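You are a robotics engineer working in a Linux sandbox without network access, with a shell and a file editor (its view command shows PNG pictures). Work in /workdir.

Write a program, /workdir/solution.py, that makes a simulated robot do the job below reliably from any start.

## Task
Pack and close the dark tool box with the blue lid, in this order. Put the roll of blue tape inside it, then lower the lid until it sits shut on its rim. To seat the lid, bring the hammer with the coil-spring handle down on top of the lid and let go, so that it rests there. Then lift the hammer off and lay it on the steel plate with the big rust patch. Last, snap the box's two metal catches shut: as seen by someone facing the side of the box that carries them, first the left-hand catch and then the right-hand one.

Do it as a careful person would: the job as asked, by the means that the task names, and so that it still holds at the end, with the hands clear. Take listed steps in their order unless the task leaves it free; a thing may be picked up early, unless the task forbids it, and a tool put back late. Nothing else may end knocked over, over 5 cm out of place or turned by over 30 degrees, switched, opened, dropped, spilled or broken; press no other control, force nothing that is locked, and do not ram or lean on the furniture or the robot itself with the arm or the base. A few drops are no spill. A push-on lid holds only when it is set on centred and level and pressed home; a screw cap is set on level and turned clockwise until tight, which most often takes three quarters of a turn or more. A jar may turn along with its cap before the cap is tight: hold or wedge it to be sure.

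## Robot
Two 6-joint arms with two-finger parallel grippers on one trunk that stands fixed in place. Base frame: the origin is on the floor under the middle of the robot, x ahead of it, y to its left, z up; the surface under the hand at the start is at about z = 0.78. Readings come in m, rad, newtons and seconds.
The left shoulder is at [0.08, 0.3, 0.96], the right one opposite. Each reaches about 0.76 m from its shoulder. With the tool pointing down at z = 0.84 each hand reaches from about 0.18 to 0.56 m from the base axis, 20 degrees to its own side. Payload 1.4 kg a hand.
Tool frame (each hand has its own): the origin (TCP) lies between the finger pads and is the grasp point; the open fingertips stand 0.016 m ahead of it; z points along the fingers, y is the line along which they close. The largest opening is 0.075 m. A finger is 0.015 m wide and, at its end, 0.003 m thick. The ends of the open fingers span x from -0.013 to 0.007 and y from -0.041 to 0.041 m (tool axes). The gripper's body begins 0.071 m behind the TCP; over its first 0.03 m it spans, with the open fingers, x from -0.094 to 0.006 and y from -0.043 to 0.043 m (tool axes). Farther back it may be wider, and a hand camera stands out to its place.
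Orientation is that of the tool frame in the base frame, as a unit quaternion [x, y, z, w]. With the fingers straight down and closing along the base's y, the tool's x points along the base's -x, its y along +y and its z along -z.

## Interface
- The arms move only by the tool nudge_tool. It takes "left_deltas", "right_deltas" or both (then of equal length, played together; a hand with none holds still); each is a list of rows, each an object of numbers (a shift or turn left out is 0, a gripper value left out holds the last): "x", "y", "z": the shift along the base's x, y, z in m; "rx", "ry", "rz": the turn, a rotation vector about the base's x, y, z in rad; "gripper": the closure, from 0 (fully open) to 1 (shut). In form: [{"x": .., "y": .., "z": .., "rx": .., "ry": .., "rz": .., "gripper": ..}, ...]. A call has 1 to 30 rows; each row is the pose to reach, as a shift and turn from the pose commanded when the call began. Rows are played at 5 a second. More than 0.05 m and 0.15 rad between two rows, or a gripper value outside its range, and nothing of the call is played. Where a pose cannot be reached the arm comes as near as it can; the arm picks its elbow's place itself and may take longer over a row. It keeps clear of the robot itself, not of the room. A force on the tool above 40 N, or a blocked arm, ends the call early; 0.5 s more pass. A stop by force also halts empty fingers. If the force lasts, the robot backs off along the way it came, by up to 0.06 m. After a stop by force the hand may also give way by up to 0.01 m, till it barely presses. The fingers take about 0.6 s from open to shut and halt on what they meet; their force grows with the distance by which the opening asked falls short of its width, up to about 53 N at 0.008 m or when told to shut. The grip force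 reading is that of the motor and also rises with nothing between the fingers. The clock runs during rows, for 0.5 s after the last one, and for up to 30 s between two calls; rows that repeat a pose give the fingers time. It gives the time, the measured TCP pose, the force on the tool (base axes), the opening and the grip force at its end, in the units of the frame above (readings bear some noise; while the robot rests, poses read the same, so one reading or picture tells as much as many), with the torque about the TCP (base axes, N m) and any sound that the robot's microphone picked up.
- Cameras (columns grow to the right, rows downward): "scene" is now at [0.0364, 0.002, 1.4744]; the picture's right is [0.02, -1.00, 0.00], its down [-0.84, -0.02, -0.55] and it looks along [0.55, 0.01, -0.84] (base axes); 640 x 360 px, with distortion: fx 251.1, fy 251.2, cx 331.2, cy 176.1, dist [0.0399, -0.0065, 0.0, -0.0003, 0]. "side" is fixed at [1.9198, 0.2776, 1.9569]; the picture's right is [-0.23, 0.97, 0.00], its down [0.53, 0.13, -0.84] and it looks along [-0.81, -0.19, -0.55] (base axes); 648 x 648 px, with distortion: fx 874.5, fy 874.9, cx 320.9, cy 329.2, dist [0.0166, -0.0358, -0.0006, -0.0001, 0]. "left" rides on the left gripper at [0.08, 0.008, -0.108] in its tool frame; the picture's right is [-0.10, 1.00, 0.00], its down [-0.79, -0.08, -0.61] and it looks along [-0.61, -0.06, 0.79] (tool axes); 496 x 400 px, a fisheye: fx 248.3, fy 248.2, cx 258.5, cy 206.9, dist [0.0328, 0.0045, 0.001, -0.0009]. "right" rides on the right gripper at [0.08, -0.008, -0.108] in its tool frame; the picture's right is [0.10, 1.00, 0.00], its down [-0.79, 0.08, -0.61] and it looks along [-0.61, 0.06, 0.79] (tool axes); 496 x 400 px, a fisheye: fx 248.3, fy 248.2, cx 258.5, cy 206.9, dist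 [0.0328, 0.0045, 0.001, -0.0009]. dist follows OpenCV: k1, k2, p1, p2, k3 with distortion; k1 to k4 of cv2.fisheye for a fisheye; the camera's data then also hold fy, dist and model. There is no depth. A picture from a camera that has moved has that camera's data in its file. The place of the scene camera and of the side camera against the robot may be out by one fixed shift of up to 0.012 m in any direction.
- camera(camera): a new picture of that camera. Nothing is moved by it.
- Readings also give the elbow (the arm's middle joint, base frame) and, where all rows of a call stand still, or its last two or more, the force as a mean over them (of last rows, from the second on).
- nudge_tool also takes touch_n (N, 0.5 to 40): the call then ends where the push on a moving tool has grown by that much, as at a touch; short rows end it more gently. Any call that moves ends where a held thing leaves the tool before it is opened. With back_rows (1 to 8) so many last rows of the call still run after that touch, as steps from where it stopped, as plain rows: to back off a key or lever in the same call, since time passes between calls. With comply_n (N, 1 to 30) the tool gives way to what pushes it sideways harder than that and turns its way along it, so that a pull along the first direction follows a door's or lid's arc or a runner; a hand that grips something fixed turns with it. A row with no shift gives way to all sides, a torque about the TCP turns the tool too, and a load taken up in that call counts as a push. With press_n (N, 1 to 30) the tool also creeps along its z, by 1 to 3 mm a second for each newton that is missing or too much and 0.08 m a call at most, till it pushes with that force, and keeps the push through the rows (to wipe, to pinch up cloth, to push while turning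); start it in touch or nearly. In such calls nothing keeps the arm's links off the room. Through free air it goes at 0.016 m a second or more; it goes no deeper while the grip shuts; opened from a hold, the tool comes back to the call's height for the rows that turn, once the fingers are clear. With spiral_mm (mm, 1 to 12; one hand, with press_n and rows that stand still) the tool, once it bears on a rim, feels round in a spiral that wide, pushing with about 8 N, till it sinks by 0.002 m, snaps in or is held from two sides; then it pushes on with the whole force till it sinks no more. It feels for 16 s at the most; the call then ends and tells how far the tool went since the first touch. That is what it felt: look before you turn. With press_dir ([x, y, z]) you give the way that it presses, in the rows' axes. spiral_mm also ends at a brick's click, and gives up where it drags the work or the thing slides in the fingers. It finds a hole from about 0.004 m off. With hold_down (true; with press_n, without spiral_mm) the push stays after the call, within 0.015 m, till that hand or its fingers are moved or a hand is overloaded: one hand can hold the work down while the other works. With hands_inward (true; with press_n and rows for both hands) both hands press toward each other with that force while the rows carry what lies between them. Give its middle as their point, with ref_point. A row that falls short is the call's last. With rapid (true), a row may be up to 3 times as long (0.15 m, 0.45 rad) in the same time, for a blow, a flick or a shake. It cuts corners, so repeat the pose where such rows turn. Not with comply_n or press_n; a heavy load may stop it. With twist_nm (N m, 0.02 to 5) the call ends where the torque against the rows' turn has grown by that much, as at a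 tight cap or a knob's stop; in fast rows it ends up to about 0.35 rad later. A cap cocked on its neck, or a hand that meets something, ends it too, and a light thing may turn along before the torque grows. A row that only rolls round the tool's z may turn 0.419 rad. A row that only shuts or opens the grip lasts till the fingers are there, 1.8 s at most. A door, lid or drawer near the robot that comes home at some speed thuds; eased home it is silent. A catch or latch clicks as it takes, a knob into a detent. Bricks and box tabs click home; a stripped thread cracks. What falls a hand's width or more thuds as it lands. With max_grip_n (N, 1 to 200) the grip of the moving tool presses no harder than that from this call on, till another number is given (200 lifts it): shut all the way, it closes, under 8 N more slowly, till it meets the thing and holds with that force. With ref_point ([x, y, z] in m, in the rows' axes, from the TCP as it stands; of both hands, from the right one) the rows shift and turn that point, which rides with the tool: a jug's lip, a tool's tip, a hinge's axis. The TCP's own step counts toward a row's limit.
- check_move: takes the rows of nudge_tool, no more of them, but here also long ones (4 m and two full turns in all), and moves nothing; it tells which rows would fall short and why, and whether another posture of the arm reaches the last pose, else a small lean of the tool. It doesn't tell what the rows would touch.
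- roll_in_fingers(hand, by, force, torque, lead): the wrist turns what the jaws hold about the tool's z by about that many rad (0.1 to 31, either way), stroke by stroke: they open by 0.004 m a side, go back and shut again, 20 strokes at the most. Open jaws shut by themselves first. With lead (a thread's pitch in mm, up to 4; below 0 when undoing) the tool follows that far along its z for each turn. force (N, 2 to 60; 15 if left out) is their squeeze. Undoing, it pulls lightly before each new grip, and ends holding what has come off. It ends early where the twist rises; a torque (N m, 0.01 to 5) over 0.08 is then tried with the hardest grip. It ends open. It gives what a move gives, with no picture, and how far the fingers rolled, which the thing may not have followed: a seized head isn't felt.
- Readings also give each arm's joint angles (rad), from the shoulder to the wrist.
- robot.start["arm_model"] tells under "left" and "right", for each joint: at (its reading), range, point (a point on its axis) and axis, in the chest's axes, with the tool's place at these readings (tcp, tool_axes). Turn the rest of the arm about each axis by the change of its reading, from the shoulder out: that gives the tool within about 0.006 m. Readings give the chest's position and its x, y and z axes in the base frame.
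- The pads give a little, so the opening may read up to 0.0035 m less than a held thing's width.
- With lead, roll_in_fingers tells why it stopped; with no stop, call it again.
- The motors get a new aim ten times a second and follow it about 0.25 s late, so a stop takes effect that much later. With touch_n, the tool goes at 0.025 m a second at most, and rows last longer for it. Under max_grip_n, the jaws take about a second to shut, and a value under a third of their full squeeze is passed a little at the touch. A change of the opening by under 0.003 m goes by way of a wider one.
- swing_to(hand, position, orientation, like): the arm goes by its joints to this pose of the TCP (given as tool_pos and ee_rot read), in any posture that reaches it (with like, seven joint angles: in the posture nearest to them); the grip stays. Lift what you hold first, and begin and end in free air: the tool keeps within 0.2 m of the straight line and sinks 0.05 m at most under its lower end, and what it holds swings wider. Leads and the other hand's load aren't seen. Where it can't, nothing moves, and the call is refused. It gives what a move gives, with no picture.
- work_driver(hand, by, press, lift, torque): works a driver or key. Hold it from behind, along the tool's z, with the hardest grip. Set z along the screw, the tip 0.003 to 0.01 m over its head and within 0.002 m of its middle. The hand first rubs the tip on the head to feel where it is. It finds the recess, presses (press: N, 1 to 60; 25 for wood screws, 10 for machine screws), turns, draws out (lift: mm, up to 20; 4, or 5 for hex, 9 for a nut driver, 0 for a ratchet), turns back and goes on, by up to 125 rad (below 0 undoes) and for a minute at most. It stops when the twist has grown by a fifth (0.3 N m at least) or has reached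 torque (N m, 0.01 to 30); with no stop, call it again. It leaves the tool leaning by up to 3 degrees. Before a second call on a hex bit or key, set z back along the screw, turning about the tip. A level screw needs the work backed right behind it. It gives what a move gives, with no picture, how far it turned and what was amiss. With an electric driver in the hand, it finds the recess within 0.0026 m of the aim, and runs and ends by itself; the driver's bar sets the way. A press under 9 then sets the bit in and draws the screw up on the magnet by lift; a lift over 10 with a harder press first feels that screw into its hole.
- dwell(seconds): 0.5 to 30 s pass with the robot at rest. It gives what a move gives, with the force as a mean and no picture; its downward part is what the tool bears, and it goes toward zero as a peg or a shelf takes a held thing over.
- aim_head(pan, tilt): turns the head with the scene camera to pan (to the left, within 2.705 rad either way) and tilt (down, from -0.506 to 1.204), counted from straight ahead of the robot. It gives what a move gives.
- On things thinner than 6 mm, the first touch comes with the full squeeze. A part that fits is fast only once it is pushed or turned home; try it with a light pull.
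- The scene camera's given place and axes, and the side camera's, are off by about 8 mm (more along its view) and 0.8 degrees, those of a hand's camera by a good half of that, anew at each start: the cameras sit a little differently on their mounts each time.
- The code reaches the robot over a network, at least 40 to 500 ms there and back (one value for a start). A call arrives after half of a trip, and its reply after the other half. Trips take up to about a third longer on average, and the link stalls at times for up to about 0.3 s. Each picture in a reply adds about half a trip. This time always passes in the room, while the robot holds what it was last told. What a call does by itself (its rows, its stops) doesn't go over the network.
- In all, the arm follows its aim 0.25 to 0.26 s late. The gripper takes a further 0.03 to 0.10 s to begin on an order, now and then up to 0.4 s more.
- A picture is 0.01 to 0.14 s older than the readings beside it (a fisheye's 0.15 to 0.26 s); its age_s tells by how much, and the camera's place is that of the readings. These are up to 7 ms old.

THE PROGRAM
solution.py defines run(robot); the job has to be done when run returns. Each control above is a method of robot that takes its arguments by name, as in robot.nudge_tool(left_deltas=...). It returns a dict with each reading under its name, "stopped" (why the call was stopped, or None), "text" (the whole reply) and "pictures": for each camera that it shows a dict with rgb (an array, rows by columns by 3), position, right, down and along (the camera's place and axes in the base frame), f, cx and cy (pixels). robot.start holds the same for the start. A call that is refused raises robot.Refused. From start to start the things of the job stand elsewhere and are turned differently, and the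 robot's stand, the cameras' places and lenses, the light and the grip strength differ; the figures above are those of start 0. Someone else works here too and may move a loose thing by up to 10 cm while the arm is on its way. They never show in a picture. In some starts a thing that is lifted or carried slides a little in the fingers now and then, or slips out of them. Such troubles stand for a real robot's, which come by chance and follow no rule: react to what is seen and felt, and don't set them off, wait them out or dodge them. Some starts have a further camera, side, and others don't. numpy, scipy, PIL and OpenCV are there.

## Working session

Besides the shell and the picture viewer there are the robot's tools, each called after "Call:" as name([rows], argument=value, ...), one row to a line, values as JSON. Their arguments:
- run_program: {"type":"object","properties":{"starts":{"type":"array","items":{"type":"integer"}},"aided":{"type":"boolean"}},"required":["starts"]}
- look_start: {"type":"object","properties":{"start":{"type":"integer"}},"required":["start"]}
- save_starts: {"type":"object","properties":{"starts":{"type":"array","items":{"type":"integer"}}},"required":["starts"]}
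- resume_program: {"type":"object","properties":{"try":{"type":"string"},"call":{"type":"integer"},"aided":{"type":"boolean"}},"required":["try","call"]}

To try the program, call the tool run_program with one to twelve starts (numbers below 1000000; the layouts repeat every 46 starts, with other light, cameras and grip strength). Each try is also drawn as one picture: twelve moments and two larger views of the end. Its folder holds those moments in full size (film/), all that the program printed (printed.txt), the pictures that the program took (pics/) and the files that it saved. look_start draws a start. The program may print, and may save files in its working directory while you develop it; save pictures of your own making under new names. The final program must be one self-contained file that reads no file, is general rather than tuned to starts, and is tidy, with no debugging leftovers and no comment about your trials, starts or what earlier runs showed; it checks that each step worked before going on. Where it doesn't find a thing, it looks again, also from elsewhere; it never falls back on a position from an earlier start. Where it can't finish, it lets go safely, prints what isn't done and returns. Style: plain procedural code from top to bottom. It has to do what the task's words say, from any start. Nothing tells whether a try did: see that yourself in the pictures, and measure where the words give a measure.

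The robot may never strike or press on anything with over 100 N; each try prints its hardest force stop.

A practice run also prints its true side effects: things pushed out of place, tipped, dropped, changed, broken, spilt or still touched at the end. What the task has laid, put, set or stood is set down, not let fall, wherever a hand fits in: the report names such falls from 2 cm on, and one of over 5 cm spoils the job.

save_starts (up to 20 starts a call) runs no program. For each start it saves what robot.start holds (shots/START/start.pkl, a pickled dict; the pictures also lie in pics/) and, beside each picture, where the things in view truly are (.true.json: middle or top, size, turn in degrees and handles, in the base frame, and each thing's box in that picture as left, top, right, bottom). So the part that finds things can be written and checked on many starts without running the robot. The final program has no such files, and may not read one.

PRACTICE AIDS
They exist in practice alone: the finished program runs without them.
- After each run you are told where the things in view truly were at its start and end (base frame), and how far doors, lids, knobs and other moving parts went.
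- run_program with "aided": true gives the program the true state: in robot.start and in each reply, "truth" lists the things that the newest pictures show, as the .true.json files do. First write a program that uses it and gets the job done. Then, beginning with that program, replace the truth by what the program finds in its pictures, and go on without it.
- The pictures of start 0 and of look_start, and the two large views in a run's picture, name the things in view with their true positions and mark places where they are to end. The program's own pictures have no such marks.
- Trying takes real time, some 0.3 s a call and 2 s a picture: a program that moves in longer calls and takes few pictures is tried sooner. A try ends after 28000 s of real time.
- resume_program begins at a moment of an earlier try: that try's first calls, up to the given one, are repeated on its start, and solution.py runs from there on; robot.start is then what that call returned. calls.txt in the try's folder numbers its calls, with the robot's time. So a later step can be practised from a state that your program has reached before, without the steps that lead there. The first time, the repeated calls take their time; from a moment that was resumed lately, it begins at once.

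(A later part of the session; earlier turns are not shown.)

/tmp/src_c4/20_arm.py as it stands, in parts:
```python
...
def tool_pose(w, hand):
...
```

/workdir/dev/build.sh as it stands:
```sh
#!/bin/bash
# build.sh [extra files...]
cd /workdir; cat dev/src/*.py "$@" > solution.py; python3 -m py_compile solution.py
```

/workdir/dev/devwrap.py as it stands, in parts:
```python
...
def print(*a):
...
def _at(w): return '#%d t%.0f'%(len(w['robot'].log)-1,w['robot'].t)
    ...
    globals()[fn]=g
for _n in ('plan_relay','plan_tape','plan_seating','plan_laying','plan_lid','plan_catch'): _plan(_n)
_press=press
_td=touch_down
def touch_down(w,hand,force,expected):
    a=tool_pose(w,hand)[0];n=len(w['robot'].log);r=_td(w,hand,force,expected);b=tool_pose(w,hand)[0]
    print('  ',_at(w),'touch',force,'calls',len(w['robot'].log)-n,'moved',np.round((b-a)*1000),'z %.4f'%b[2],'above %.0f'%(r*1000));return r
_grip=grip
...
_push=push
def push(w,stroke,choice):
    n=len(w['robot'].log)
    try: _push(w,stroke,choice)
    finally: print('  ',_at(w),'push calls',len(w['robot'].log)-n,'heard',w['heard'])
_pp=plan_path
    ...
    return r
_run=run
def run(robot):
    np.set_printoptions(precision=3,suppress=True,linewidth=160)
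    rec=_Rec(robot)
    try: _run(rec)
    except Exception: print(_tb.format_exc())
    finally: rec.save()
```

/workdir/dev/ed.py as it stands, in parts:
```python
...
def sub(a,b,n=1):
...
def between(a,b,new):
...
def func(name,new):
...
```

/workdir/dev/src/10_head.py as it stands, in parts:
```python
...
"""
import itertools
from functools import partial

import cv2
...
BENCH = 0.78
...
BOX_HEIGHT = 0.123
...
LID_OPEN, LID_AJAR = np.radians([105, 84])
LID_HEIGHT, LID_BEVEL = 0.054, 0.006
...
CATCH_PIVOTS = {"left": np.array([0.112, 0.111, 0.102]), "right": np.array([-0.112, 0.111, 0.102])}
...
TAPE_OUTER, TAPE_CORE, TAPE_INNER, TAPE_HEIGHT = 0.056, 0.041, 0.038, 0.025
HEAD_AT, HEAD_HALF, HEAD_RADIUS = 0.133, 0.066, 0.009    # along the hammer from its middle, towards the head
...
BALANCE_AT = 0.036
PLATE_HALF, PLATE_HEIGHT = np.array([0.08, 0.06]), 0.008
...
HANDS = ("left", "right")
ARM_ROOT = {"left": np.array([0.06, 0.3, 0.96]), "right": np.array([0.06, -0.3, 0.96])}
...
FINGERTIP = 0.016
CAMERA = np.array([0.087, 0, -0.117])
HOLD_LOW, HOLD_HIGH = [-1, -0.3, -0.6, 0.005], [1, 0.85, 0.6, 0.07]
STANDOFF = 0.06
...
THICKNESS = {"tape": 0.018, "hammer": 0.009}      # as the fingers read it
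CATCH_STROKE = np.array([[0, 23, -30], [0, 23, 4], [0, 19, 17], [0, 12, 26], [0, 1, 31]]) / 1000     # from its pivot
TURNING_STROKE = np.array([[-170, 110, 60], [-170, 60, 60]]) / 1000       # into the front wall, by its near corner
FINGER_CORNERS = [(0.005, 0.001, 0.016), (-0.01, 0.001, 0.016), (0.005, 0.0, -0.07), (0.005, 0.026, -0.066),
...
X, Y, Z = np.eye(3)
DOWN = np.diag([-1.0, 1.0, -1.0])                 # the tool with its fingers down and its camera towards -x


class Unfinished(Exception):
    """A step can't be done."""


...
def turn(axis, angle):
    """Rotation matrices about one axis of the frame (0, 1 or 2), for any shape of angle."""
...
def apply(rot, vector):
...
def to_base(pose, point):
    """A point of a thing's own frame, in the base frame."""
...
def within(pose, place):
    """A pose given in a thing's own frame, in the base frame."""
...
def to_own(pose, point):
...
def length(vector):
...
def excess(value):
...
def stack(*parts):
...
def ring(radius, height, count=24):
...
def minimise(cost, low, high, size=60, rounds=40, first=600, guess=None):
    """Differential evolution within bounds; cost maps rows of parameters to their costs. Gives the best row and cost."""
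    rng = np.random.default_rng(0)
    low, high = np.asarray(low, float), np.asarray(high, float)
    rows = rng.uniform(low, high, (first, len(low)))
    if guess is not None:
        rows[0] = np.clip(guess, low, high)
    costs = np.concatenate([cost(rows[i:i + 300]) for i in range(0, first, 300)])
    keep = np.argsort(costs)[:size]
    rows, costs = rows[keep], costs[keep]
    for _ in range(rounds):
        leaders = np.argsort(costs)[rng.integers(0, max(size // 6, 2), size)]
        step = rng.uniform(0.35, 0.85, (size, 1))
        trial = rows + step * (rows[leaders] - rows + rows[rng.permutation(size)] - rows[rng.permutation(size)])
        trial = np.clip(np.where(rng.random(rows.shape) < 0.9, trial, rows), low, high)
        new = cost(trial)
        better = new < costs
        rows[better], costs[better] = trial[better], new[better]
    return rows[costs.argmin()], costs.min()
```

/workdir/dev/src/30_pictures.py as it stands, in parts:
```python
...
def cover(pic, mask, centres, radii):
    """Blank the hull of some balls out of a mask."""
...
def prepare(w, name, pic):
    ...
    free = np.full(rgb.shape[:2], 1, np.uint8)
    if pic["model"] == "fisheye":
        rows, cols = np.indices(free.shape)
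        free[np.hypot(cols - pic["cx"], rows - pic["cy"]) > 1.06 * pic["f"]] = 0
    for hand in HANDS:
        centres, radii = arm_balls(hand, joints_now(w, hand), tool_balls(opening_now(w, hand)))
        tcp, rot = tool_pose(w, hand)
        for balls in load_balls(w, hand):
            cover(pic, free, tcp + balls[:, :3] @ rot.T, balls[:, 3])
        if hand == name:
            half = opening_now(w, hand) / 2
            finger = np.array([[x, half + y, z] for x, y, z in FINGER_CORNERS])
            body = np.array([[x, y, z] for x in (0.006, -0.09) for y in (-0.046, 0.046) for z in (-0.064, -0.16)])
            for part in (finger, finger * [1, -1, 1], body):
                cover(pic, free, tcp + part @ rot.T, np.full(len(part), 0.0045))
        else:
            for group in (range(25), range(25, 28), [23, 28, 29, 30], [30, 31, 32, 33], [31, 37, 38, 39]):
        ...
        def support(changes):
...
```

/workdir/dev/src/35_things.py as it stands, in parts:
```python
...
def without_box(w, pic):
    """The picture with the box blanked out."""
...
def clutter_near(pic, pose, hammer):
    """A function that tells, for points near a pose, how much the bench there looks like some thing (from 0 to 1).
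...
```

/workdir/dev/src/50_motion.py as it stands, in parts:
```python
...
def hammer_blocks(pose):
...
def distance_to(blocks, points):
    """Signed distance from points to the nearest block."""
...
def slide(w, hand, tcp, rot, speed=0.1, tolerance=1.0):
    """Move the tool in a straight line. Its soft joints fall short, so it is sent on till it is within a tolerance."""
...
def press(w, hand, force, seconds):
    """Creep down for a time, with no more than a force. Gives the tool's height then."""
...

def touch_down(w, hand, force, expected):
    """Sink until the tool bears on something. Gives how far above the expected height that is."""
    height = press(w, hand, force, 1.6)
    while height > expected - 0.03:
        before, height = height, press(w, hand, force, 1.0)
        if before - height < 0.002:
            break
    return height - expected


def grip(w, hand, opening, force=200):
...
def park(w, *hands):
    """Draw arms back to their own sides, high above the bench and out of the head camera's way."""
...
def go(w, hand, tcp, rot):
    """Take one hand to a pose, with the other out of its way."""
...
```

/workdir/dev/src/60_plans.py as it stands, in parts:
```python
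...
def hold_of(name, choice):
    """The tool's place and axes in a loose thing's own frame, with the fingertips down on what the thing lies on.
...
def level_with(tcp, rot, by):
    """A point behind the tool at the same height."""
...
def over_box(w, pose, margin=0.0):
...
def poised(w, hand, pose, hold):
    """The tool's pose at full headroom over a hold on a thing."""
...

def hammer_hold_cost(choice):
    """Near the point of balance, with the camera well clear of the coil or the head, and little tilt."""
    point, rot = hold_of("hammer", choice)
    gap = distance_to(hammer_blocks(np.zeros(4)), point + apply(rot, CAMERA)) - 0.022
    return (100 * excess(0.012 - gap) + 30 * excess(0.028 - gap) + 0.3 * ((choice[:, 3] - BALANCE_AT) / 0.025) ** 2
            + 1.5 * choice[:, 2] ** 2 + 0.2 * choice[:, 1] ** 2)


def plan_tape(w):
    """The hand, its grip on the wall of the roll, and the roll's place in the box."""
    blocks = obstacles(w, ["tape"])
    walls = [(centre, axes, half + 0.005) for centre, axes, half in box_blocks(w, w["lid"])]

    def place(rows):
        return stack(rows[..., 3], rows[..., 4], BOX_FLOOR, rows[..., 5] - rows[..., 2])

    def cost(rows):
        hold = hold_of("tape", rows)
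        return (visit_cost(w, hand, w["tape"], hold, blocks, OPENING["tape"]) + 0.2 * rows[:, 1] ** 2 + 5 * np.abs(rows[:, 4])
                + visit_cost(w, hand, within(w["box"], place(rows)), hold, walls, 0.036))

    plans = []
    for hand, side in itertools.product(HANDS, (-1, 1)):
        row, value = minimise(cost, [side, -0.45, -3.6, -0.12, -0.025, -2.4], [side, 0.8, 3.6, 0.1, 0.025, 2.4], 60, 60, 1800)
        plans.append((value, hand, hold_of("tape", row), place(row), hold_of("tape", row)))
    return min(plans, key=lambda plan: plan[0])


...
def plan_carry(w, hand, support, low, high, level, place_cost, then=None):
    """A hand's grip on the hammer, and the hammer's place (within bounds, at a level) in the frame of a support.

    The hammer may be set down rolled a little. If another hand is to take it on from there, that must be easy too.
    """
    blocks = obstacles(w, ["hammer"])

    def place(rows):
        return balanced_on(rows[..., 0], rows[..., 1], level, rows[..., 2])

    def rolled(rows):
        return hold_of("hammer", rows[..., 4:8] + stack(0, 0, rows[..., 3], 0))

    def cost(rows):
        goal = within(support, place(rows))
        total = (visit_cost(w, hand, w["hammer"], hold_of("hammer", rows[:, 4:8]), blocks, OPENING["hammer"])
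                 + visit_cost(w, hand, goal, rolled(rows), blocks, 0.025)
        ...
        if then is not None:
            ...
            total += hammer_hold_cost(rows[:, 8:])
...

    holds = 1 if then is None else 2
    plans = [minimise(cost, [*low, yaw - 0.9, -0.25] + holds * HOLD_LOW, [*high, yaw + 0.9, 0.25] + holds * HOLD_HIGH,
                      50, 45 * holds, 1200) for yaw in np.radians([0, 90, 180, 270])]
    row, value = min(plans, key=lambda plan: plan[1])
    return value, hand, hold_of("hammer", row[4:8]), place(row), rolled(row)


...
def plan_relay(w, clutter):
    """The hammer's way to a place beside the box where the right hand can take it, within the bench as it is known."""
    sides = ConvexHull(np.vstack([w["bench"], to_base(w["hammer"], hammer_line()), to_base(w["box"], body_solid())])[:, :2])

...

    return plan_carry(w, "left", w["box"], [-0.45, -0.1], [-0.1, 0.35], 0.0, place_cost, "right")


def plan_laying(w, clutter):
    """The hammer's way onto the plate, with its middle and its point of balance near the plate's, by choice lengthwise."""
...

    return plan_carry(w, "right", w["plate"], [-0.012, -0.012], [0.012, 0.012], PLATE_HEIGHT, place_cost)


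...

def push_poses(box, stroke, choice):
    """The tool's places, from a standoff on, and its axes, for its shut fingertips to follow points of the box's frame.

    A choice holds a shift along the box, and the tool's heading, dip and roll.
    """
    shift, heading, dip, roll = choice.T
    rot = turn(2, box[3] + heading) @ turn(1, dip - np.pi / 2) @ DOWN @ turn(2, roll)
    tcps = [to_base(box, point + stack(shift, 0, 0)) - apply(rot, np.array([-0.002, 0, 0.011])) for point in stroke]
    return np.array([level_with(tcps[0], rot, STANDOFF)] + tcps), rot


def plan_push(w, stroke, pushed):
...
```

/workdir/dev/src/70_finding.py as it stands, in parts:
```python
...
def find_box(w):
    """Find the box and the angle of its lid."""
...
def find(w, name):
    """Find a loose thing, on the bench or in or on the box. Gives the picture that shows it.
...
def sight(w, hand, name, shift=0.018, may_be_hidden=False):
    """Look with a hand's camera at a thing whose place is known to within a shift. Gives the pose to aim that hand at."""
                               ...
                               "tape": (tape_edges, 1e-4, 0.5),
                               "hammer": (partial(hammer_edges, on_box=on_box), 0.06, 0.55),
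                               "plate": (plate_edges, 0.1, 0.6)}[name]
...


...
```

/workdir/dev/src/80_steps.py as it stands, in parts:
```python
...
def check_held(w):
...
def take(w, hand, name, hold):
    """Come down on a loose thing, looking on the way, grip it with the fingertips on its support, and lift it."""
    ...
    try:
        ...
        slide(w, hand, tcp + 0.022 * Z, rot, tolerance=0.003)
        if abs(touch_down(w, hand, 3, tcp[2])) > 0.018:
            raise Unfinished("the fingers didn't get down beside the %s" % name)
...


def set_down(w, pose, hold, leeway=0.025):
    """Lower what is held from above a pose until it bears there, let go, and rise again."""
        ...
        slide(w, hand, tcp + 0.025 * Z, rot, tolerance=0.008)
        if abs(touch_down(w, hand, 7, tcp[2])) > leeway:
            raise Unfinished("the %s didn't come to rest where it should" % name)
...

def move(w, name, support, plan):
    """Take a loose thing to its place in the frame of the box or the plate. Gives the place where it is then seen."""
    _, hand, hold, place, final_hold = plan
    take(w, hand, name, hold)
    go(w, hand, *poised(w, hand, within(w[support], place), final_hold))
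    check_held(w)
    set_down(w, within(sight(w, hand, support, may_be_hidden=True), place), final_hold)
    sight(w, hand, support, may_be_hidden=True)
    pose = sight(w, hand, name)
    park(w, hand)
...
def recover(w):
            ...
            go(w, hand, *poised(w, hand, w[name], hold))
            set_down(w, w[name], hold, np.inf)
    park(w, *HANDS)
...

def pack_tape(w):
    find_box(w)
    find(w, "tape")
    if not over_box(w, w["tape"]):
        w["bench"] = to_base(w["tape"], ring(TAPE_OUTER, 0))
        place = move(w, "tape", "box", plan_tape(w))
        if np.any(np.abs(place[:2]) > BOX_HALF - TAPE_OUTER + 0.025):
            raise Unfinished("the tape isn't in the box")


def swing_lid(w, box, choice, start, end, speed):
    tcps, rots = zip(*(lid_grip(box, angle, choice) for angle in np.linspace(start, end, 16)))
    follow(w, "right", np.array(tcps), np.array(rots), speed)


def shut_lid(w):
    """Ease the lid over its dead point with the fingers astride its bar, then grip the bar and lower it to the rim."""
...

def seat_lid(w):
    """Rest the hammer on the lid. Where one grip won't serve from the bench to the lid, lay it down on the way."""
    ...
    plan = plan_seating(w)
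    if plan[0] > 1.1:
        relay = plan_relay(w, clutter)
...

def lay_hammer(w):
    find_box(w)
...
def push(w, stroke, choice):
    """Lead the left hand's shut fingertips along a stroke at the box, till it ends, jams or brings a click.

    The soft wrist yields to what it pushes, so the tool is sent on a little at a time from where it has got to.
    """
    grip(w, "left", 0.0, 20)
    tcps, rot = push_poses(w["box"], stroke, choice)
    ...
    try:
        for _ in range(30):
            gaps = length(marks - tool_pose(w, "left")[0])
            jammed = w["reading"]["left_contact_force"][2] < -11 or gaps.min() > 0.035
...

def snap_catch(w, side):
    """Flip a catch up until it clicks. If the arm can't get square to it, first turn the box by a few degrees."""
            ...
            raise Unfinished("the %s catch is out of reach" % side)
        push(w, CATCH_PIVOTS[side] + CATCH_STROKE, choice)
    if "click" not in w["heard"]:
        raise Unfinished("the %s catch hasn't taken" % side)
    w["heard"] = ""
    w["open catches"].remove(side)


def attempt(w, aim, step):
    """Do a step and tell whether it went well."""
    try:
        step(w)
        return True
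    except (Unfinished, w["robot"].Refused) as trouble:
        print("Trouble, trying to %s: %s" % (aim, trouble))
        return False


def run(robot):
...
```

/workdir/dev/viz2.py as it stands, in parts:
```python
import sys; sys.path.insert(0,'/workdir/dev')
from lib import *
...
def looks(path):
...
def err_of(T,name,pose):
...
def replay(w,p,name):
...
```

```bash
cd /workdir; cat > dev/t_jump.py <<'E'
import pickle,glob,sys,numpy as np
for path in sorted(sum([glob.glob('/workdir/runs/'+g) for g in sys.argv[1:]],[])):
    try: log=pickle.load(open(path+'/log.pkl','rb'))
    except Exception: continue
    first={};out=[];gripped=0
    for i,(n,k,r) in enumerate(log):
        for t in r.get('truth',[]):
            c=np.array(t.get('centre',t.get('top',[0,0,0])),float);nm=t['name']
            if nm in first and np.linalg.norm((c-first[nm][0])[:2])>0.015:
                tools=[np.linalg.norm(np.array(rr[h+'_tool_pos'])-first[nm][0]) for _,_,rr in log[first[nm][1]:i+1] if 'left_tool_pos' in rr for h in ('left','right')]
                hands=min(tools) if tools else 9
                prev=[np.linalg.norm(np.array(rr[h+'_tool_pos'])-first[nm][0]) for _,_,rr in log[max(0,first[nm][1]-3):first[nm][1]+1] if 'left_tool_pos' in rr for h in ('left','right')]
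                if min([hands]+prev)>0.075 and 'lid' not in nm and 'catch' not in nm and 'tool box' not in nm: out.append('%s #%d->%d %s near %.2f'%(nm,first[nm][1],i,np.round((c-first[nm][0])*1000),hands))
            first[nm]=(c,i)
    if out: print(path[-12:],*out,sep=' | ')
E
python3 dev/t_jump.py "01*" | cut -c1-330
```

```text
/010_start20 | small bolt #0->0 [40.  0.  0.] near 0.28 | small bolt #0->1 [-40.   0.   0.] near 0.29 | small bolt #1->1 [40.  0.  0.] near 9.00 | small bolt #1->2 [-40.   0.   0.] near 0.38 | small bolt #2->2 [40.  0.  0.] near 0.35 | small bolt #2->3 [-40.   0.   0.] near 0.38 | small bolt #3->3 [40.  0.  0.] near 0.35 | small
s/010_start6 | small bolt #0->0 [40.  0.  0.] near 0.27 | tube offcut #0->0 [ 40. -65.   0.] near 0.23 | tube offcut #0->1 [-40.  65.   0.] near 0.30 | small bolt #0->1 [-40.   0.   0.] near 0.27 | small bolt #1->1 [40.  0.  0.] near 9.00 | tube offcut #1->1 [ 40. -65.   0.] near 9.00 | tube offcut #1->2 [-40.  65.   0.] near 0.
s/011_start0 | small bolt #0->0 [40.  0.  0.] near 0.28 | tube offcut #0->0 [85. 20.  0.] near 0.30 | tube offcut #0->0 [-45. -85.   0.] near 0.36 | small bolt #0->1 [-40.   0.   0.] near 0.29 | small bolt #1->1 [40.  0.  0.] near 9.00 | tube offcut #0->1 [-40.  65.   0.] near 0.36 | tube offcut #1->1 [85. 20.  0.] near 9.00 | t
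/011_start16 | small bolt #0->0 [-40.   0.   0.] near 0.23 | fibre sanding disc #0->0 [29. 43. -3.] near 0.32 | small bolt #0->1 [40.  0.  0.] near 0.24 | small bolt #1->1 [-40.   0.   0.] near 9.00 | fibre sanding disc #0->1 [-20. -53.   1.] near 0.36 | fibre sanding disc #1->1 [29. 43. -3.] near 9.00 | small bolt #2->2 [40.  0
/011_start19 | small bolt #0->0 [40.  0.  0.] near 0.32 | small bolt #0->1 [-40.   0.   0.] near 0.32 | small bolt #1->1 [40.  0.  0.] near 9.00 | small bolt #1->2 [-40.   0.   0.] near 0.35 | small bolt #2->2 [40.  0.  0.] near 0.32 | small bolt #2->3 [-40.   0.   0.] near 0.35 | small bolt #3->3 [40.  0.  0.] near 0.32 | small
s/011_start2 | small bolt #0->0 [-40.   0.   0.] near 0.27 | tube offcut #0->0 [85. 20.  0.] near 0.35 | small bolt #0->1 [40.  0.  0.] near 0.27 | small bolt #1->1 [-40.   0.   0.] near 9.00 | tube offcut #0->1 [-85. -20.   0.] near 0.39 | tube offcut #1->1 [85. 20.  0.] near 9.00 | small bolt #2->2 [40.  0.  0.] near 0.29 | tu
/011_start29 | tube offcut #0->0 [85. 20.  0.] near 0.22 | tube offcut #0->0 [-45. -85.   0.] near 0.26 | small bolt #0->0 [40.  0.  0.] near 0.37 | tube offcut #0->1 [-40.  65.   0.] near 0.29 | tube offcut #1->1 [85. 20.  0.] near 9.00 | tube offcut #1->1 [-45. -85.   0.] near 9.00 | small bolt #0->1 [-40.   0.   0.] near 0.37
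s/011_start3 | small bolt #0->0 [40.  0.  0.] near 0.39 | small bolt #0->1 [-40.   0.   0.] near 0.41 | small bolt #1->1 [40.  0.  0.] near 9.00 | small bolt #1->11 [-40.   0.   0.] near 0.43 | small bolt #11->11 [40.  0.  0.] near 0.42 | small bolt #11->12 [-40.   0.   0.] near 0.43 | small bolt #12->12 [40.  0.  0.] near 9.00 
/011_start36 | small bolt #0->0 [40.  0.  0.] near 0.23 | fibre sanding disc #0->0 [29. 43. -3.] near 0.35 | small bolt #0->1 [-40.   0.   0.] near 0.23 | small bolt #1->1 [40.  0.  0.] near 9.00 | fibre sanding disc #0->1 [-20. -53.   1.] near 0.40 | fibre sanding disc #1->1 [29. 43. -3.] near 9.00 | small bolt #1->2 [-40.   0.
/011_start40 | small bolt #0->0 [40.  0.  0.] near 0.27 | fibre sanding disc #0->0 [29. 43. -3.] near 0.37 | small bolt #0->1 [-40.   0.   0.] near 0.27 | small bolt #1->1 [40.  0.  0.] near 9.00 | fibre sanding disc #0->1 [-20. -53.   1.] near 0.42 | fibre sanding disc #1->1 [29. 43. -3.] near 9.00 | small bolt #1->2 [-40.   0.
/012_start46 | small bolt #0->0 [40.  0.  0.] near 0.28 | tube offcut #0->0 [85. 20.  0.] near 0.30 | tube offcut #0->0 [-45. -85.   0.] near 0.36 | small bolt #0->1 [-40.   0.   0.] near 0.29 | small bolt #1->1 [40.  0.  0.] near 9.00 | tube offcut #0->1 [-40.  65.   0.] near 0.36 | tube offcut #1->1 [85. 20.  0.] near 9.00 | t
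/012_start48 | small bolt #0->0 [-40.   0.   0.] near 0.27 | tube offcut #0->0 [85. 20.  0.] near 0.35 | small bolt #0->1 [40.  0.  0.] near 0.27 | small bolt #1->1 [-40.   0.   0.] near 9.00 | tube offcut #0->1 [-85. -20.   0.] near 0.39 | tube offcut #1->1 [85. 20.  0.] near 9.00 | small bolt #2->2 [40.  0.  0.] near 0.29 | tu
/012_start49 | small bolt #0->0 [40.  0.  0.] near 0.39 | small bolt #0->1 [-40.   0.   0.] near 0.41 | small bolt #1->1 [40.  0.  0.] near 9.00 | small bolt #1->13 [-40.   0.   0.] near 0.46
/012_start65 | small bolt #0->0 [40.  0.  0.] near 0.31 | small bolt #0->1 [-40.   0.   0.] near 0.32 | small bolt #1->1 [40.  0.  0.] near 9.00 | small bolt #1->2 [-40.   0.   0.] near 0.35 | small bolt #2->2 [40.  0.  0.] near 0.32 | small bolt #2->3 [-40.   0.   0.] near 0.35 | small bolt #3->3 [40.  0.  0.] near 0.32 | small
/012_start75 | tube offcut #0->0 [85. 20.  0.] near 0.22 | tube offcut #0->0 [-45. -85.   0.] near 0.26 | small bolt #0->0 [40.  0.  0.] near 0.37 | tube offcut #0->1 [-40.  65.   0.] near 0.29 | tube offcut #1->1 [85. 20.  0.] near 9.00 | tube offcut #1->1 [-45. -85.   0.] near 9.00 | small bolt #0->1 [-40.   0.   0.] near 0.37
/012_start82 | small bolt #0->0 [40.  0.  0.] near 0.23 | fibre sanding disc #0->0 [29. 43. -3.] near 0.35 | small bolt #0->1 [-40.   0.   0.] near 0.24 | small bolt #1->1 [40.  0.  0.] near 9.00 | fibre sanding disc #0->1 [-20. -53.   1.] near 0.40 | fibre sanding disc #1->1 [29. 43. -3.] near 9.00 | small bolt #1->2 [-40.   0.
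/012_start86 | small bolt #0->0 [40.  0.  0.] near 0.27 | tube offcut #0->0 [85. 20.  0.] near 0.35 | small bolt #0->1 [-40.   0.   0.] near 0.27 | small bolt #1->1 [40.  0.  0.] near 9.00 | tube offcut #0->1 [-85. -20.   0.] near 0.39 | tube offcut #1->1 [85. 20.  0.] near 9.00 | small bolt #1->2 [-40.   0.   0.] near 0.31 | sm
/012_start89 | small bolt #0->0 [40.  0.  0.] near 0.23 | fibre sanding disc #0->0 [29. 43. -3.] near 0.35 | small bolt #0->1 [-40.   0.   0.] near 0.23 | small bolt #1->1 [40.  0.  0.] near 9.00 | fibre sanding disc #0->1 [-20. -53.   1.] near 0.40 | fibre sanding disc #1->1 [29. 43. -3.] near 9.00 | small bolt #1->2 [-40.   0.
s/013_start1 | small bolt #0->0 [-40.   0.   0.] near 0.27 | tube offcut #0->0 [85. 20.  0.] near 0.32 | small bolt #0->1 [40.  0.  0.] near 0.28 | small bolt #1->1 [-40.   0.   0.] near 9.00 | tube offcut #0->1 [-85. -20.   0.] near 0.36 | tube offcut #1->1 [85. 20.  0.] near 9.00 | small bolt #2->2 [40.  0.  0.] near 0.26 | tu
/013_start10 | small bolt #0->0 [-40.   0.   0.] near 0.27 | tube offcut #0->0 [85. 20.  0.] near 0.23 | tube offcut #0->0 [-45. -85.   0.] near 0.27 | tube offcut #0->1 [-40.  65.   0.] near 0.30 | small bolt #0->1 [40.  0.  0.] near 0.27 | small bolt #1->1 [-40.   0.   0.] near 9.00 | tube offcut #1->1 [85. 20.  0.] near 9.00 
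013_start121 | tube offcut #0->0 [85. 20.  0.] near 0.22 | tube offcut #0->0 [-45. -85.   0.] near 0.26 | small bolt #0->0 [40.  0.  0.] near 0.37 | tube offcut #0->1 [-40.  65.   0.] near 0.29 | tube offcut #1->1 [85. 20.  0.] near 9.00 | tube offcut #1->1 [-45. -85.   0.] near 9.00 | small bolt #0->1 [-40.   0.   0.] near 0.37
013_start135 | small bolt #0->0 [40.  0.  0.] near 0.23 | fibre sanding disc #0->0 [29. 43. -3.] near 0.35 | small bolt #0->1 [-40.   0.   0.] near 0.23 | small bolt #1->1 [40.  0.  0.] near 9.00 | fibre sanding disc #0->1 [-20. -53.   1.] near 0.40 | fibre sanding disc #1->1 [29. 43. -3.] near 9.00 | small bolt #1->2 [-40.   0.
/013_start18 | small bolt #0->0 [-40.   0.   0.] near 0.22 | fibre sanding disc #0->0 [29. 43. -3.] near 0.33 | small bolt #0->1 [40.  0.  0.] near 0.22 | small bolt #1->1 [-40.   0.   0.] near 9.00 | fibre sanding disc #0->1 [-20. -53.   1.] near 0.38 | fibre sanding disc #1->1 [29. 43. -3.] near 9.00 | small bolt #2->2 [40.  0
/013_start26 | tube offcut #0->0 [85. 20.  0.] near 0.20 | tube offcut #0->0 [-45. -85.   0.] near 0.24 | small bolt #0->0 [-40.   0.   0.] near 0.27 | tube offcut #0->1 [-40.  65.   0.] near 0.27 | tube offcut #1->1 [85. 20.  0.] near 9.00 | small bolt #0->1 [40.  0.  0.] near 0.28 | tube offcut #1->1 [-45. -85.   0.] near 9.00
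s/013_start4 | small bolt #0->0 [40.  0.  0.] near 0.27 | tube offcut #0->0 [-85. -20.   0.] near 0.38 | small bolt #0->1 [-40.   0.   0.] near 0.27 | small bolt #1->1 [40.  0.  0.] near 9.00 | tube offcut #0->1 [85. 20.  0.] near 0.38 | tube offcut #1->1 [-85. -20.   0.] near 9.00 | small bolt #1->2 [-40.   0.   0.] near 0.31 |
s/013_start5 | small bolt #0->0 [-40.   0.   0.] near 0.27 | tube offcut #0->0 [85. 20.  0.] near 0.23 | tube offcut #0->0 [-45. -85.   0.] near 0.27 | tube offcut #0->1 [-40.  65.   0.] near 0.30 | small bolt #0->1 [40.  0.  0.] near 0.27 | small bolt #1->1 [-40.   0.   0.] near 9.00 | tube offcut #1->1 [85. 20.  0.] near 9.00 
s/013_start7 | tube offcut #0->0 [85. 20.  0.] near 0.23 | tube offcut #0->0 [-45. -85.   0.] near 0.30 | small bolt #0->0 [40.  0.  0.] near 0.32 | tube offcut #0->1 [-40.  65.   0.] near 0.30 | tube offcut #1->1 [85. 20.  0.] near 9.00 | tube offcut #1->1 [-45. -85.   0.] near 9.00 | small bolt #0->1 [-40.   0.   0.] near 0.32
s/013_start9 | small bolt #0->0 [40.  0.  0.] near 0.32 | tube offcut #0->0 [85. 20.  0.] near 0.39 | small bolt #0->1 [-40.   0.   0.] near 0.33 | small bolt #1->1 [40.  0.  0.] near 9.00 | tube offcut #0->1 [-85. -20.   0.] near 0.44 | tube offcut #1->1 [85. 20.  0.] near 9.00 | small bolt #1->2 [-40.   0.   0.] near 0.35 | sm
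/013_start94 | small bolt #0->0 [40.  0.  0.] near 0.27 | tube offcut #0->0 [85. 20.  0.] near 0.35 | small bolt #0->1 [-40.   0.   0.] near 0.27 | small bolt #1->1 [40.  0.  0.] near 9.00 | tube offcut #0->1 [-85. -20.   0.] near 0.39 | tube offcut #1->1 [85. 20.  0.] near 9.00 | small bolt #1->2 [-40.   0.   0.] near 0.31 | sm
/013_start95 | small bolt #0->0 [40.  0.  0.] near 0.39 | small bolt #0->1 [-40.   0.   0.] near 0.41 | small bolt #1->1 [40.  0.  0.] near 9.00 | tube offcut #37->37 [85. 20.  0.] near 0.35 | tube offcut #37->37 [-45. -85.   0.] near 0.40 | tube offcut #37->38 [-40.  65.   0.] near 0.42 | tube offcut #38->38 [85. 20.  0.] near 
```

```bash
cd /workdir; sed -i "s/nm=t\['name'\]/nm=t['name']\n            if nm not in ('masking tape','chipping hammer','rusty base plate'): continue/" dev/t_jump.py; python3 dev/t_jump.py "01*" | cut -c1-250 | head -20
```

```text
s/010_start6 | masking tape #123->124 [ 13. -18.   0.] near 0.20
/011_start19 | chipping hammer #27->28 [-3. 86.  0.] near 0.33
/012_start75 | masking tape #156->157 [ -6. -15.   0.] near 0.18 | masking tape #175->176 [ 15. -32.   0.] near 0.22 | masking tape #178->179 [  7. -22.   0.] near 0.20
/012_start89 | masking tape #89->90 [ 48. -73.   0.] near 0.60
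```

```bash
cd /workdir; grep -n "#8[4-9] \|#9[0-9] \|Trouble" runs/012_start89/dev.txt | cut -c1-170; echo; ls runs/011_start19; grep -n "hammer" runs/011_start19/dev.txt runs/011_start19/printed.txt 2>/dev/null| head -8 | cut -c1-190
```

```text
35:   #85 t194 find_box [0.91] err [  5 -16   0   0] lid 0.00
36:   #86 t194 find hammer [1.0, 0.5, 1.0] err [ -5 -20  -4   0] 
38:   #89 t216 sight right hammer [0.85, 0.82, 0.81] FAILED 
39:Trouble, trying to rest the hammer on the lid: the hammer isn't where it was
40:   #91 t223 find_box [0.91] err [  5 -19   0   0] lid 0.00
41:   #92 t223 find hammer [1.0, 0.5, 1.0] err [ -5 -20  -4   0] 
43:   #95 t245 sight right hammer [0.94, 0.86] err [-9 24  2  4] 
44:   #97 t248 sight right hammer 0.007 [0.79] err [-12  17   3   4] 
68:Trouble, trying to snap the left catch: the left catch hasn't taken
75:Trouble, trying to snap the left catch: the left hand was stopped: stopped in row 2 (left hand): the force on the tool passed its limit at 40 N (the readings are from 
86:Trouble, trying to snap the left catch: the left hand was stopped: stopped in row 3 (left hand): the force on the tool passed its limit at 40 N (the readings are from 
99:Trouble, trying to snap the left catch: the left hand was stopped: stopped in row 3 (left hand): the force on the tool passed its limit at 40 N (the readings are from 
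117:Trouble, trying to snap the left catch: the left hand was stopped: stopped in row 5 (left hand): the arm was blocked; the commanded pose is now the measured one

calls.txt
dev.txt
film
film.png
log.pkl
notes.pkl
pics
printed.txt
solution.py
```

```bash
cd /workdir; cp -r dev/src /tmp/src_c5; python3 - <<'E'
exec(open('/workdir/dev/ed.py').read())
# catch stroke for the fingertips' front corner
sub('''CATCH_STROKE = np.array([[0, 23, -30], [0, 23, 4], [0, 19, 17], [0, 12, 26], [0, 1, 31]]) / 1000     # from its pivot
TURNING_STROKE = np.array([[-170, 110, 60], [-170, 60, 60]]) / 1000       # into the front wall, by its near corner''',
'''CATCH_STROKE = np.array([[0, 28, -30], [0, 28, 6], [0, 23, 18], [0, 13, 26], [0, 0, 30]]) / 1000     # from its pivot
TURNING_STROKE = np.array([[-170, 104, 60], [-170, 53, 60]]) / 1000       # into the front wall, by its near corner''')
func('push_poses','''
def push_poses(box, stroke, choice):
    """The tool's places, from a standoff on, and its axes, for the foremost corner of its shut fingertips to follow
    points of the box's frame. A choice holds a shift along the box, and the tool's heading, dip and roll.
    """
    shift, heading, dip, roll = choice.T
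    own = turn(2, heading) @ turn(1, dip - np.pi / 2) @ DOWN @ turn(2, roll)
    corner = apply(own, np.array([-0.003, 0, FINGERTIP])) - stack(shift, 0.01 * np.abs(own[..., 1, 0]), 0)
    tcps, rot = [to_base(box, point - corner) for point in stroke], turn(2, box[3]) @ own
    return np.array([level_with(tcps[0], rot, STANDOFF)] + tcps), rot
''')
sub('''    """Lead the left hand's shut fingertips along a stroke at the box, till it ends, jams or brings a click.

    The soft wrist yields to what it pushes, so the tool is sent on a little at a time from where it has got to.
    """''','''    """Lead the left hand's shut fingertips along a stroke at the box, till it ends, jams or brings a click.

    The soft wrist yields to what it pushes, so the tool is sent on a little at a time from where it has got to.
    Tells whether it got to the end.
    """''')
between('''    try:
        for _ in range(30):''','''def snap_catch''','''    try:
        progress = []
        while "click" not in w["heard"] and len(progress) < 30:
            gaps = length(marks - tool_pose(w, "left")[0])
            progress.append(gaps.argmin())
            if progress[-1] == len(marks) - 1:
                return True
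            stalled = len(progress) > 7 and progress[-1] <= progress[-8]
            if stalled or w["reading"]["left_contact_force"][2] < -11 or gaps.min() > 0.035:
                break
            slide(w, "left", marks[min(progress[-1] + (2 if gaps.min() < 0.008 else 1), len(marks) - 1)], rot, 0.05)
        return False
    finally:
        tcp = level_with(tool_pose(w, "left")[0], rot, 0.05) + 0.025 * turn(2, box[3])[:, 1]
        slide(w, "left", tcp, rot, tolerance=0.015)


''')
sub('''        push(w, CATCH_PIVOTS[side] + CATCH_STROKE, choice)
    if "click" not in w["heard"]:
        raise Unfinished("the %s catch hasn't taken" % side)
    w["heard"] = ""
''','''        stroke = CATCH_PIVOTS[side] + CATCH_STROKE + w["leverage"] * Y
        w["leverage"] += 0.007                    # after a jam the next stroke runs farther out, after a miss farther in
        if push(w, stroke, choice):
            w["leverage"] -= 0.013
    if "click" not in w["heard"]:
        raise Unfinished("the %s catch hasn't taken" % side)
    w["heard"], w["leverage"] = "", 0.0
''')
# sightings
sub('0.06, 0.55),','0.06, 0.4),')
sub('cover(pic, free, tcp + balls[:, :3] @ rot.T, balls[:, 3])','cover(pic, free, tcp + balls[:, :3] @ rot.T, balls[:, 3] + 0.008)')
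func('touch_down','''
def touch_down(w, hand, force, expected):
    """Sink until the tool bears on something. Tells whether that is about at the expected height."""
    height = press(w, hand, force, 1.6)
    while height > expected - 0.03:
        before, height = height, press(w, hand, force, 1.0)
        if before - height < 0.002:
            break
    return abs(height - expected) < 0.027
''')
sub('if abs(touch_down(w, hand, 3, tcp[2])) > 0.018:','if not touch_down(w, hand, 3, tcp[2]):')
sub('def set_down(w, pose, hold, leeway=0.025):','def set_down(w, pose, hold, anywhere=False):')
sub('if abs(touch_down(w, hand, 7, tcp[2])) > leeway:','if not touch_down(w, hand, 7, tcp[2]) and not anywhere:')
sub('set_down(w, w[name], hold, np.inf)','set_down(w, w[name], hold, anywhere=True)')
func('move','''
def move(w, name, support, plan):
    """Take a loose thing to its place in the frame of the box or the plate. The hand stays above it."""
    _, hand, hold, place, final_hold = plan
    take(w, hand, name, hold)
    go(w, hand, *poised(w, hand, within(w[support], place), final_hold))
    check_held(w)
    set_down(w, within(sight(w, hand, support, may_be_hidden=True), place), final_hold)
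''')
func('pack_tape','''
def pack_tape(w):
    """Put the roll on the floor of the box. The box's wall may hide it from the head there, so the hand looks."""
    find_box(w)
    find(w, "tape")
    if not over_box(w, w["tape"]):
        w["bench"] = to_base(w["tape"], ring(TAPE_OUTER, 0))
        plan = plan_tape(w)
        move(w, "tape", "box", plan)
        hand = plan[1]
        sight(w, hand, "box")
        sight(w, hand, "tape")
        park(w, hand)
        if not over_box(w, w["tape"], 0.025 - TAPE_OUTER):
            raise Unfinished("the tape isn't in the box")
''')
func('seat_lid','''
def find_hammer(w):
    """Draw the arms away and find the box and the hammer. Gives the picture that shows the hammer."""
    park(w, *HANDS)
    find_box(w)
    return find(w, "hammer")


def rests_on_lid(w):
    return w["hammer"][2] > BENCH + BOX_HEIGHT and over_box(w, to_base(w["hammer"], BALANCE_AT * X))


def seat_lid(w):
    """Rest the hammer on the lid. Where one grip won't serve from the bench to the lid, lay it down on the way."""
    clutter = clutter_near(without_box(w, find_hammer(w)), w["box"], w["hammer"])
    if rests_on_lid(w):
        return
    plan = plan_seating(w)
    if plan[0] > 1.1:
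        relay = plan_relay(w, clutter)
        if relay[0] < plan[0] - 0.2:
            move(w, "hammer", "box", relay)
            find_hammer(w)
            plan = plan_seating(w)
    move(w, "hammer", "box", plan)
    find_hammer(w)
    if not rests_on_lid(w):
        raise Unfinished("the hammer doesn't rest on the lid")
''')
func('lay_hammer','''
def lies_on_plate(w):
    return np.all(np.abs(to_own(w["plate"], to_base(w["hammer"], BALANCE_AT * X))[:2]) < PLATE_HALF - 0.025)


def lay_hammer(w):
    """Take the hammer off the lid and lay it on the plate."""
    find_hammer(w)
    if length(w["hammer"][:3] - ARM_ROOT["right"]) > 0.6 and not rests_on_lid(w):
        seat_lid(w)                               # it has come to lie beyond the right hand's reach
    clutter = clutter_near(without_box(w, find(w, "plate")), w["plate"], w["hammer"])
    if not lies_on_plate(w):
        move(w, "hammer", "plate", plan_laying(w, clutter))
        find_hammer(w)
        find(w, "plate")
        if not lies_on_plate(w):
            raise Unfinished("the hammer doesn't lie well on the plate")
    w["heard"] = ""
''')
# relay weighs the seating that follows
sub('''    """A hand's grip on the hammer, and the hammer's place (within bounds, at a level) in the frame of a support.

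    The hammer may be set down rolled a little. If another hand is to take it on from there, that must be easy too.
    """''','''    """Plans, one for each quarter turn, to take the hammer to a place (within bounds, at a level) on a support.

    The hammer may be set down rolled a little. If another hand is to take it on from there, that must be easy too.
    """''')
sub('''    plans = [minimise(cost, [*low, yaw - 0.9, -0.25] + holds * HOLD_LOW, [*high, yaw + 0.9, 0.25] + holds * HOLD_HIGH,
                      50, 45 * holds, 1200) for yaw in np.radians([0, 90, 180, 270])]
    row, value = min(plans, key=lambda plan: plan[1])
    return value, hand, hold_of("hammer", row[4:8]), place(row), rolled(row)''','''    bests = [minimise(cost, [*low, yaw - 0.9, -0.25] + holds * HOLD_LOW, [*high, yaw + 0.9, 0.25] + holds * HOLD_HIGH,
                      50, 45 * holds, 1200) for yaw in np.radians([0, 90, 180, 270])]
    return [Plan(value, hand, hold_of("hammer", row[4:8]), place(row), rolled(row)) for row, value in bests]''')
func('plan_seating','''
def plan_seating(w, hands=HANDS):
    """The hammer's way onto the lid, to a place where the right hand can take it."""
    reaches = {hand: length(w["hammer"][:3] - ARM_ROOT[hand]) for hand in hands}
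    return cheapest(plan for hand in hands if reaches[hand] <= max(0.6, min(reaches.values()))
                    for plan in plan_carry(w, hand, w["box"], [-0.18, -0.08], [0.0, 0.08], BOX_HEIGHT + LID_HEIGHT,
                                           unsteadiness, "right" if hand == "left" else None))
''')
sub('''    """The hammer's way to a place beside the box where the right hand can take it, within the bench as it is known."""''',
'''    """The hammer's way to a place beside the box, within the bench as it is known, for the right hand to go on from."""''')
sub('''    return plan_carry(w, "left", w["box"], [-0.45, -0.1], [-0.1, 0.35], 0.0, place_cost, "right")''',
'''    plans = plan_carry(w, "left", w["box"], [-0.45, -0.1], [-0.1, 0.35], 0.0, place_cost, "right")
    onward = [plan_seating({**w, "hammer": within(w["box"], plan.place)}, ["right"]) for plan in plans]
    return cheapest(plan._replace(cost=max(plan.cost, seating.cost)) for plan, seating in zip(plans, onward))''')
sub('''    return plan_carry(w, "right", w["plate"], [-0.012, -0.012], [0.012, 0.012], PLATE_HEIGHT, place_cost)''',
'''    return cheapest(plan_carry(w, "right", w["plate"], [-0.012, -0.012], [0.012, 0.012], PLATE_HEIGHT, place_cost))''')
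sub('''        plans.append((value, hand, hold_of("tape", row), place(row), hold_of("tape", row)))
    return min(plans, key=lambda plan: plan[0])''','''        plans.append(Plan(value, hand, hold_of("tape", row), place(row), hold_of("tape", row)))
    return cheapest(plans)''')
sub('''def plan_tape(w):''','''def cheapest(plans):
    return min(plans, key=lambda plan: plan.cost)


def plan_tape(w):''')
sub('''class Unfinished(Exception):''','''# How a hand takes a thing to a place: its hold on the thing where it lies, and where it is set down.
Plan = namedtuple("Plan", "cost hand hold place final_hold")


class Unfinished(Exception):''')
sub('''DOWN = np.diag([-1.0, 1.0, -1.0])                 # the tool with its fingers down and its camera towards -x


#''','''DOWN = np.diag([-1.0, 1.0, -1.0])                 # the tool with its fingers down and its camera towards -x
RANDOM = np.random.default_rng(0)

#''')
sub('import itertools\n','import itertools\nfrom collections import namedtuple\n')
sub('''    rng = np.random.default_rng(0)
''','')
sub('rng.','RANDOM.',0)
sub('''        hand = plan[1]
        sight(w, hand, "box")
        sight(w, hand, "tape")
        park(w, hand)''','''        sight(w, plan.hand, "box")
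        sight(w, plan.hand, "tape")
        park(w, plan.hand)''')
sub('if plan[0] > 1.1:','if plan.cost > 1.1:')
sub('if relay[0] < plan[0] - 0.2:','if relay.cost < plan.cost - 0.3:')
# prefer holds from which the camera sees the hammer's head
func('hammer_hold_cost','''
def hammer_hold_cost(choice):
    """Near the point of balance, with little tilt, and the camera well clear of the hammer and not beyond its head."""
    point, rot = hold_of("hammer", choice)
    camera = point + apply(rot, CAMERA)
    gap = distance_to(hammer_blocks(np.zeros(4)), camera) - 0.022
    return (100 * excess(0.012 - gap) + 30 * excess(0.028 - gap) + 4 * excess(camera[:, 0] - HEAD_AT - 0.01)
            + 0.3 * ((choice[:, 3] - BALANCE_AT) / 0.025) ** 2 + 1.5 * choice[:, 2] ** 2 + 0.2 * choice[:, 1] ** 2)
''')
func('attempt','''
def attempt(w, aim, step):
    """Do a step and tell whether it went well. Whatever goes wrong, the program must go on to let go safely."""
    try:
        step(w)
        return True
    except Exception as trouble:
        print("Trouble, trying to %s: %s" % (aim, trouble))
        return False
''')
func('run','''
def run(robot):
    w = {"robot": robot, "reading": robot.start, "heard": "", "held": None, "drift": np.zeros(3),
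         "box": None, "tape": None, "hammer": None, "plate": None, "bench": np.zeros((0, 3)),
         "lid": LID_OPEN, "open catches": ["left", "right"], "turned": False, "leverage": 0.0}
    steps = [("find the tool box", get_bearings), ("put the tape in the box", pack_tape), ("shut the lid", shut_lid),
             ("rest the hammer on the lid", seat_lid), ("lay the hammer on the plate", lay_hammer),
             ("snap the left catch", partial(snap_catch, side="left")),
             ("snap the right catch", partial(snap_catch, side="right")), ("draw the hands clear", recover)]
    for index, (aim, step) in enumerate(steps):
        for _ in range(6):
            if attempt(w, aim, step):
                print("Done:", aim)
                break
            for _ in range(3):
                if attempt(w, "let go and draw back", recover):
                    break
        else:
            print("Not done:", "; ".join(aim for aim, _ in steps[index:]))
            return
''')
E
python3 - <<'E'
p='/workdir/dev/devwrap.py';s=open(p).read()
s=s.replace("""'z %.4f'%b[2],'above %.0f'%(r*1000));return r""","""'z %.4f'%b[2],'above %.0f'%((b[2]-expected)*1000));return r""")
s=s.replace("""    try: _push(w,stroke,choice)
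    finally: print('  ',_at(w),'push calls',len(w['robot'].log)-n,'heard',w['heard'])""","""    r=None
    try: r=_push(w,stroke,choice);return r
    finally: print('  ',_at(w),'push calls',len(w['robot'].log)-n,'heard',w['heard'],'end',r,'stroke y %.3f'%stroke[0][1])""")
s=s.replace("""_run=run
""","""_att=attempt
def attempt(w,aim,step):
    def s(w):
        try: step(w)
        except Exception as e:
            if not isinstance(e,(Unfinished,w['robot'].Refused)): print(_tb.format_exc())
            raise
    return _att(w,aim,s)
_run=run
""")
open(p,'w').write(s)
E
dev/build.sh dev/devwrap.py; cat > dev/t_hid.py <<'E'
"sightings of the support while something is held"
import sys; sys.path.insert(0,'/workdir/dev')
from viz2 import *
for path in sorted(sum([glob.glob('/workdir/runs/'+g) for g in sys.argv[1:]],[])):
    out=[]
    for i,d,w,p,T in looks(path):
        if d and d[0]=='sight' and w['held']:
            replay(w,p,d[1]);r=last['r'];out.append('#%d %s/%s %.2f %s'%(i,d[1][0],w['held'][1][0],r[1],err_of(T,d[1],r[0])))
    print(path[-8:],*out,flush=True)
E
export OMP_NUM_THREADS=1; (python3 dev/t_hid.py "012_*" > /tmp/a.txt 2>&1 & python3 dev/t_hid.py "013_*" > /tmp/b.txt 2>&1; wait); cat /tmp/a.txt /tmp/b.txt | cut -c1-230
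```

```text
_start46 #26 b/t 0.98 [-10   1  12   0] #72 b/h 0.73 [-5  4  9  0] #101 p/h 1.00 [ 8 -4  9  0]
_start48 #24 b/t 1.00 [15 -1 -5 -2] #70 b/h 0.86 [9 4 3 1] #99 b/h 0.85 [13 -6 -3  0] #128 p/h 0.00 [-3  4  0  2]
_start49 #24 b/t 0.56 [105  30 -14  -8]
_start65 #25 b/t 0.91 [ 3 -4  8  0] #72 b/h 0.63 [ 8 -7 -5 -1] #99 b/h 0.00 [ 3 -8  0  0] #129 p/h 0.00 [-11   0   0  -2]
_start75 #23 b/t 0.88 [ 16  -6 -13  -1] #67 b/h 0.94 [ -3   0 -12   1] #94 b/h 0.57 [11  3  6  0] #124 p/h 0.00 [ 1 -5  0 -2]
_start82 #25 b/t 0.91 [-10  -5  -6   1] #68 b/h 0.00 [-10 -15   0   0] #96 b/h 0.74 [-1 -3 -5  1] #124 p/h 0.00 [-15 -10   0   2]
_start86 #25 b/t 0.94 [-13   2   5   0] #70 b/h 0.61 [ 13  13 -14  -1] #99 b/h 0.76 [12  5  8  0] #128 p/h 0.79 [ 0  0 -3  0]
_start89 #24 b/t 0.87 [-29   3  11   0] #72 b/h 0.62 [ 16 -20  -4  -2] #108 b/h 0.00 [  5 -19   0   0] #137 p/h 0.00 [  1 -18   0  -1]
3_start1 #25 b/t 0.94 [ 8 -7  2 -1] #70 b/h 0.64 [ 7 -5  4  0] #98 p/h 0.00 [-4  1  0 -4]
_start10 #25 b/t 0.91 [13  8  4  0] #70 b/h 0.76 [-5 -2  3  1] #102 p/h 1.00 [  1 -15  13  -2]
start121 #24 b/t 0.93 [ 7 -2 -8 -1] #69 b/h 0.99 [ 2  8 -6  0] #97 b/h 0.00 [4 3 0 0] #125 b/h 0.95 [ 1  4 -9  1] #153 b/h 0.07 [75 28  8  3] #181 b/h 0.93 [ -2   5 -12   2]
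start135 #25 b/t 0.82 [-24   0  15   1] #72 b/h 0.79 [ -9 -15   1  -1] #100 b/h 0.83 [ 3 -3  8  1] #128 p/h 0.00 [  7 -12   0  -1]
_start18 #25 b/t 0.94 [1 4 6 1] #71 b/h 0.73 [  2 -14  -4  -3] #96 b/h 0.89 [1 3 9 0] #125 p/h 0.98 [-6 -3 13  3]
_start26 #25 b/t 0.91 [ 12 -11  -3   0] #70 b/h 0.72 [13  5 -3  1] #98 b/h 0.75 [ 6 -1  5  1] #128 p/h 0.00 [-6  8  0  2]
3_start4 #25 b/t 0.92 [ 8 11 -1  0] #70 b/h 0.80 [-7 -8  3  1] #98 p/h 0.98 [ -6 -14  12  -2]
3_start5 #25 b/t 0.92 [ 7 -1 -2  2] #71 b/h 0.69 [-1 -2  6  0] #99 p/h 0.00 [-3  3  0 -1]
3_start7 #24 b/t 0.99 [ 7 -6 -1 -1] #69 b/h 0.78 [14 -2 -2  0] #128 p/h 0.00 [-15   7   0  -3] #158 p/h 0.93 [ 2 10  3  0]
3_start9 #24 b/t 0.95 [16 -3  1  0] #69 b/h 0.00 [8 2 0 1] #103 p/h 0.00 [14 -6  0 -1]
_start94 #24 b/t 0.99 [17 -4 -3 -2] #68 b/h 0.82 [5 5 2 2] #98 b/h 0.86 [14 -9  0  0] #130 p/h 0.00 [15 -4  0  2]
_start95 #24 b/t 0.94 [20  0 -7  0] #78 b/h 0.81 [54  9  1 -3] #107 p/h 0.00 [ 4  5  0 -1]
```

```bash
cd /workdir; grep -n "#7[0-9] \|#8[0-9] " runs/013_start95/dev.txt | cut -c1-150; python3 dev/pick.py 1.0 3 013_start95:78,107 013_start121:153 012_start89:72 012_start86:70 012_start75:94
```

```text
35:   #71 t182 touch 3 calls 2 moved [  4.   1. -14.] z 0.8012 above 7
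36:   #74 t185 shut left 0.0082
37:   #78 t194 sight left box [0.79] err [24  8 -4 -2] lid 0.00
38:   #82 t201 touch 7 calls 2 moved [  6.  -4. -14.] z 0.9802 above 10
39:   #86 t206 sight left box [0.69] err [ 18   6 -10  -2] lid 0.00
40:   #87 t206 sight left hammer [0.98] err [ 8 11 -6 -3] 
42:   #89 t212 find_box [0.78, 0.15, 0.19, 0.18, 0.13] err [3 5 0 0] lid 0.00
```

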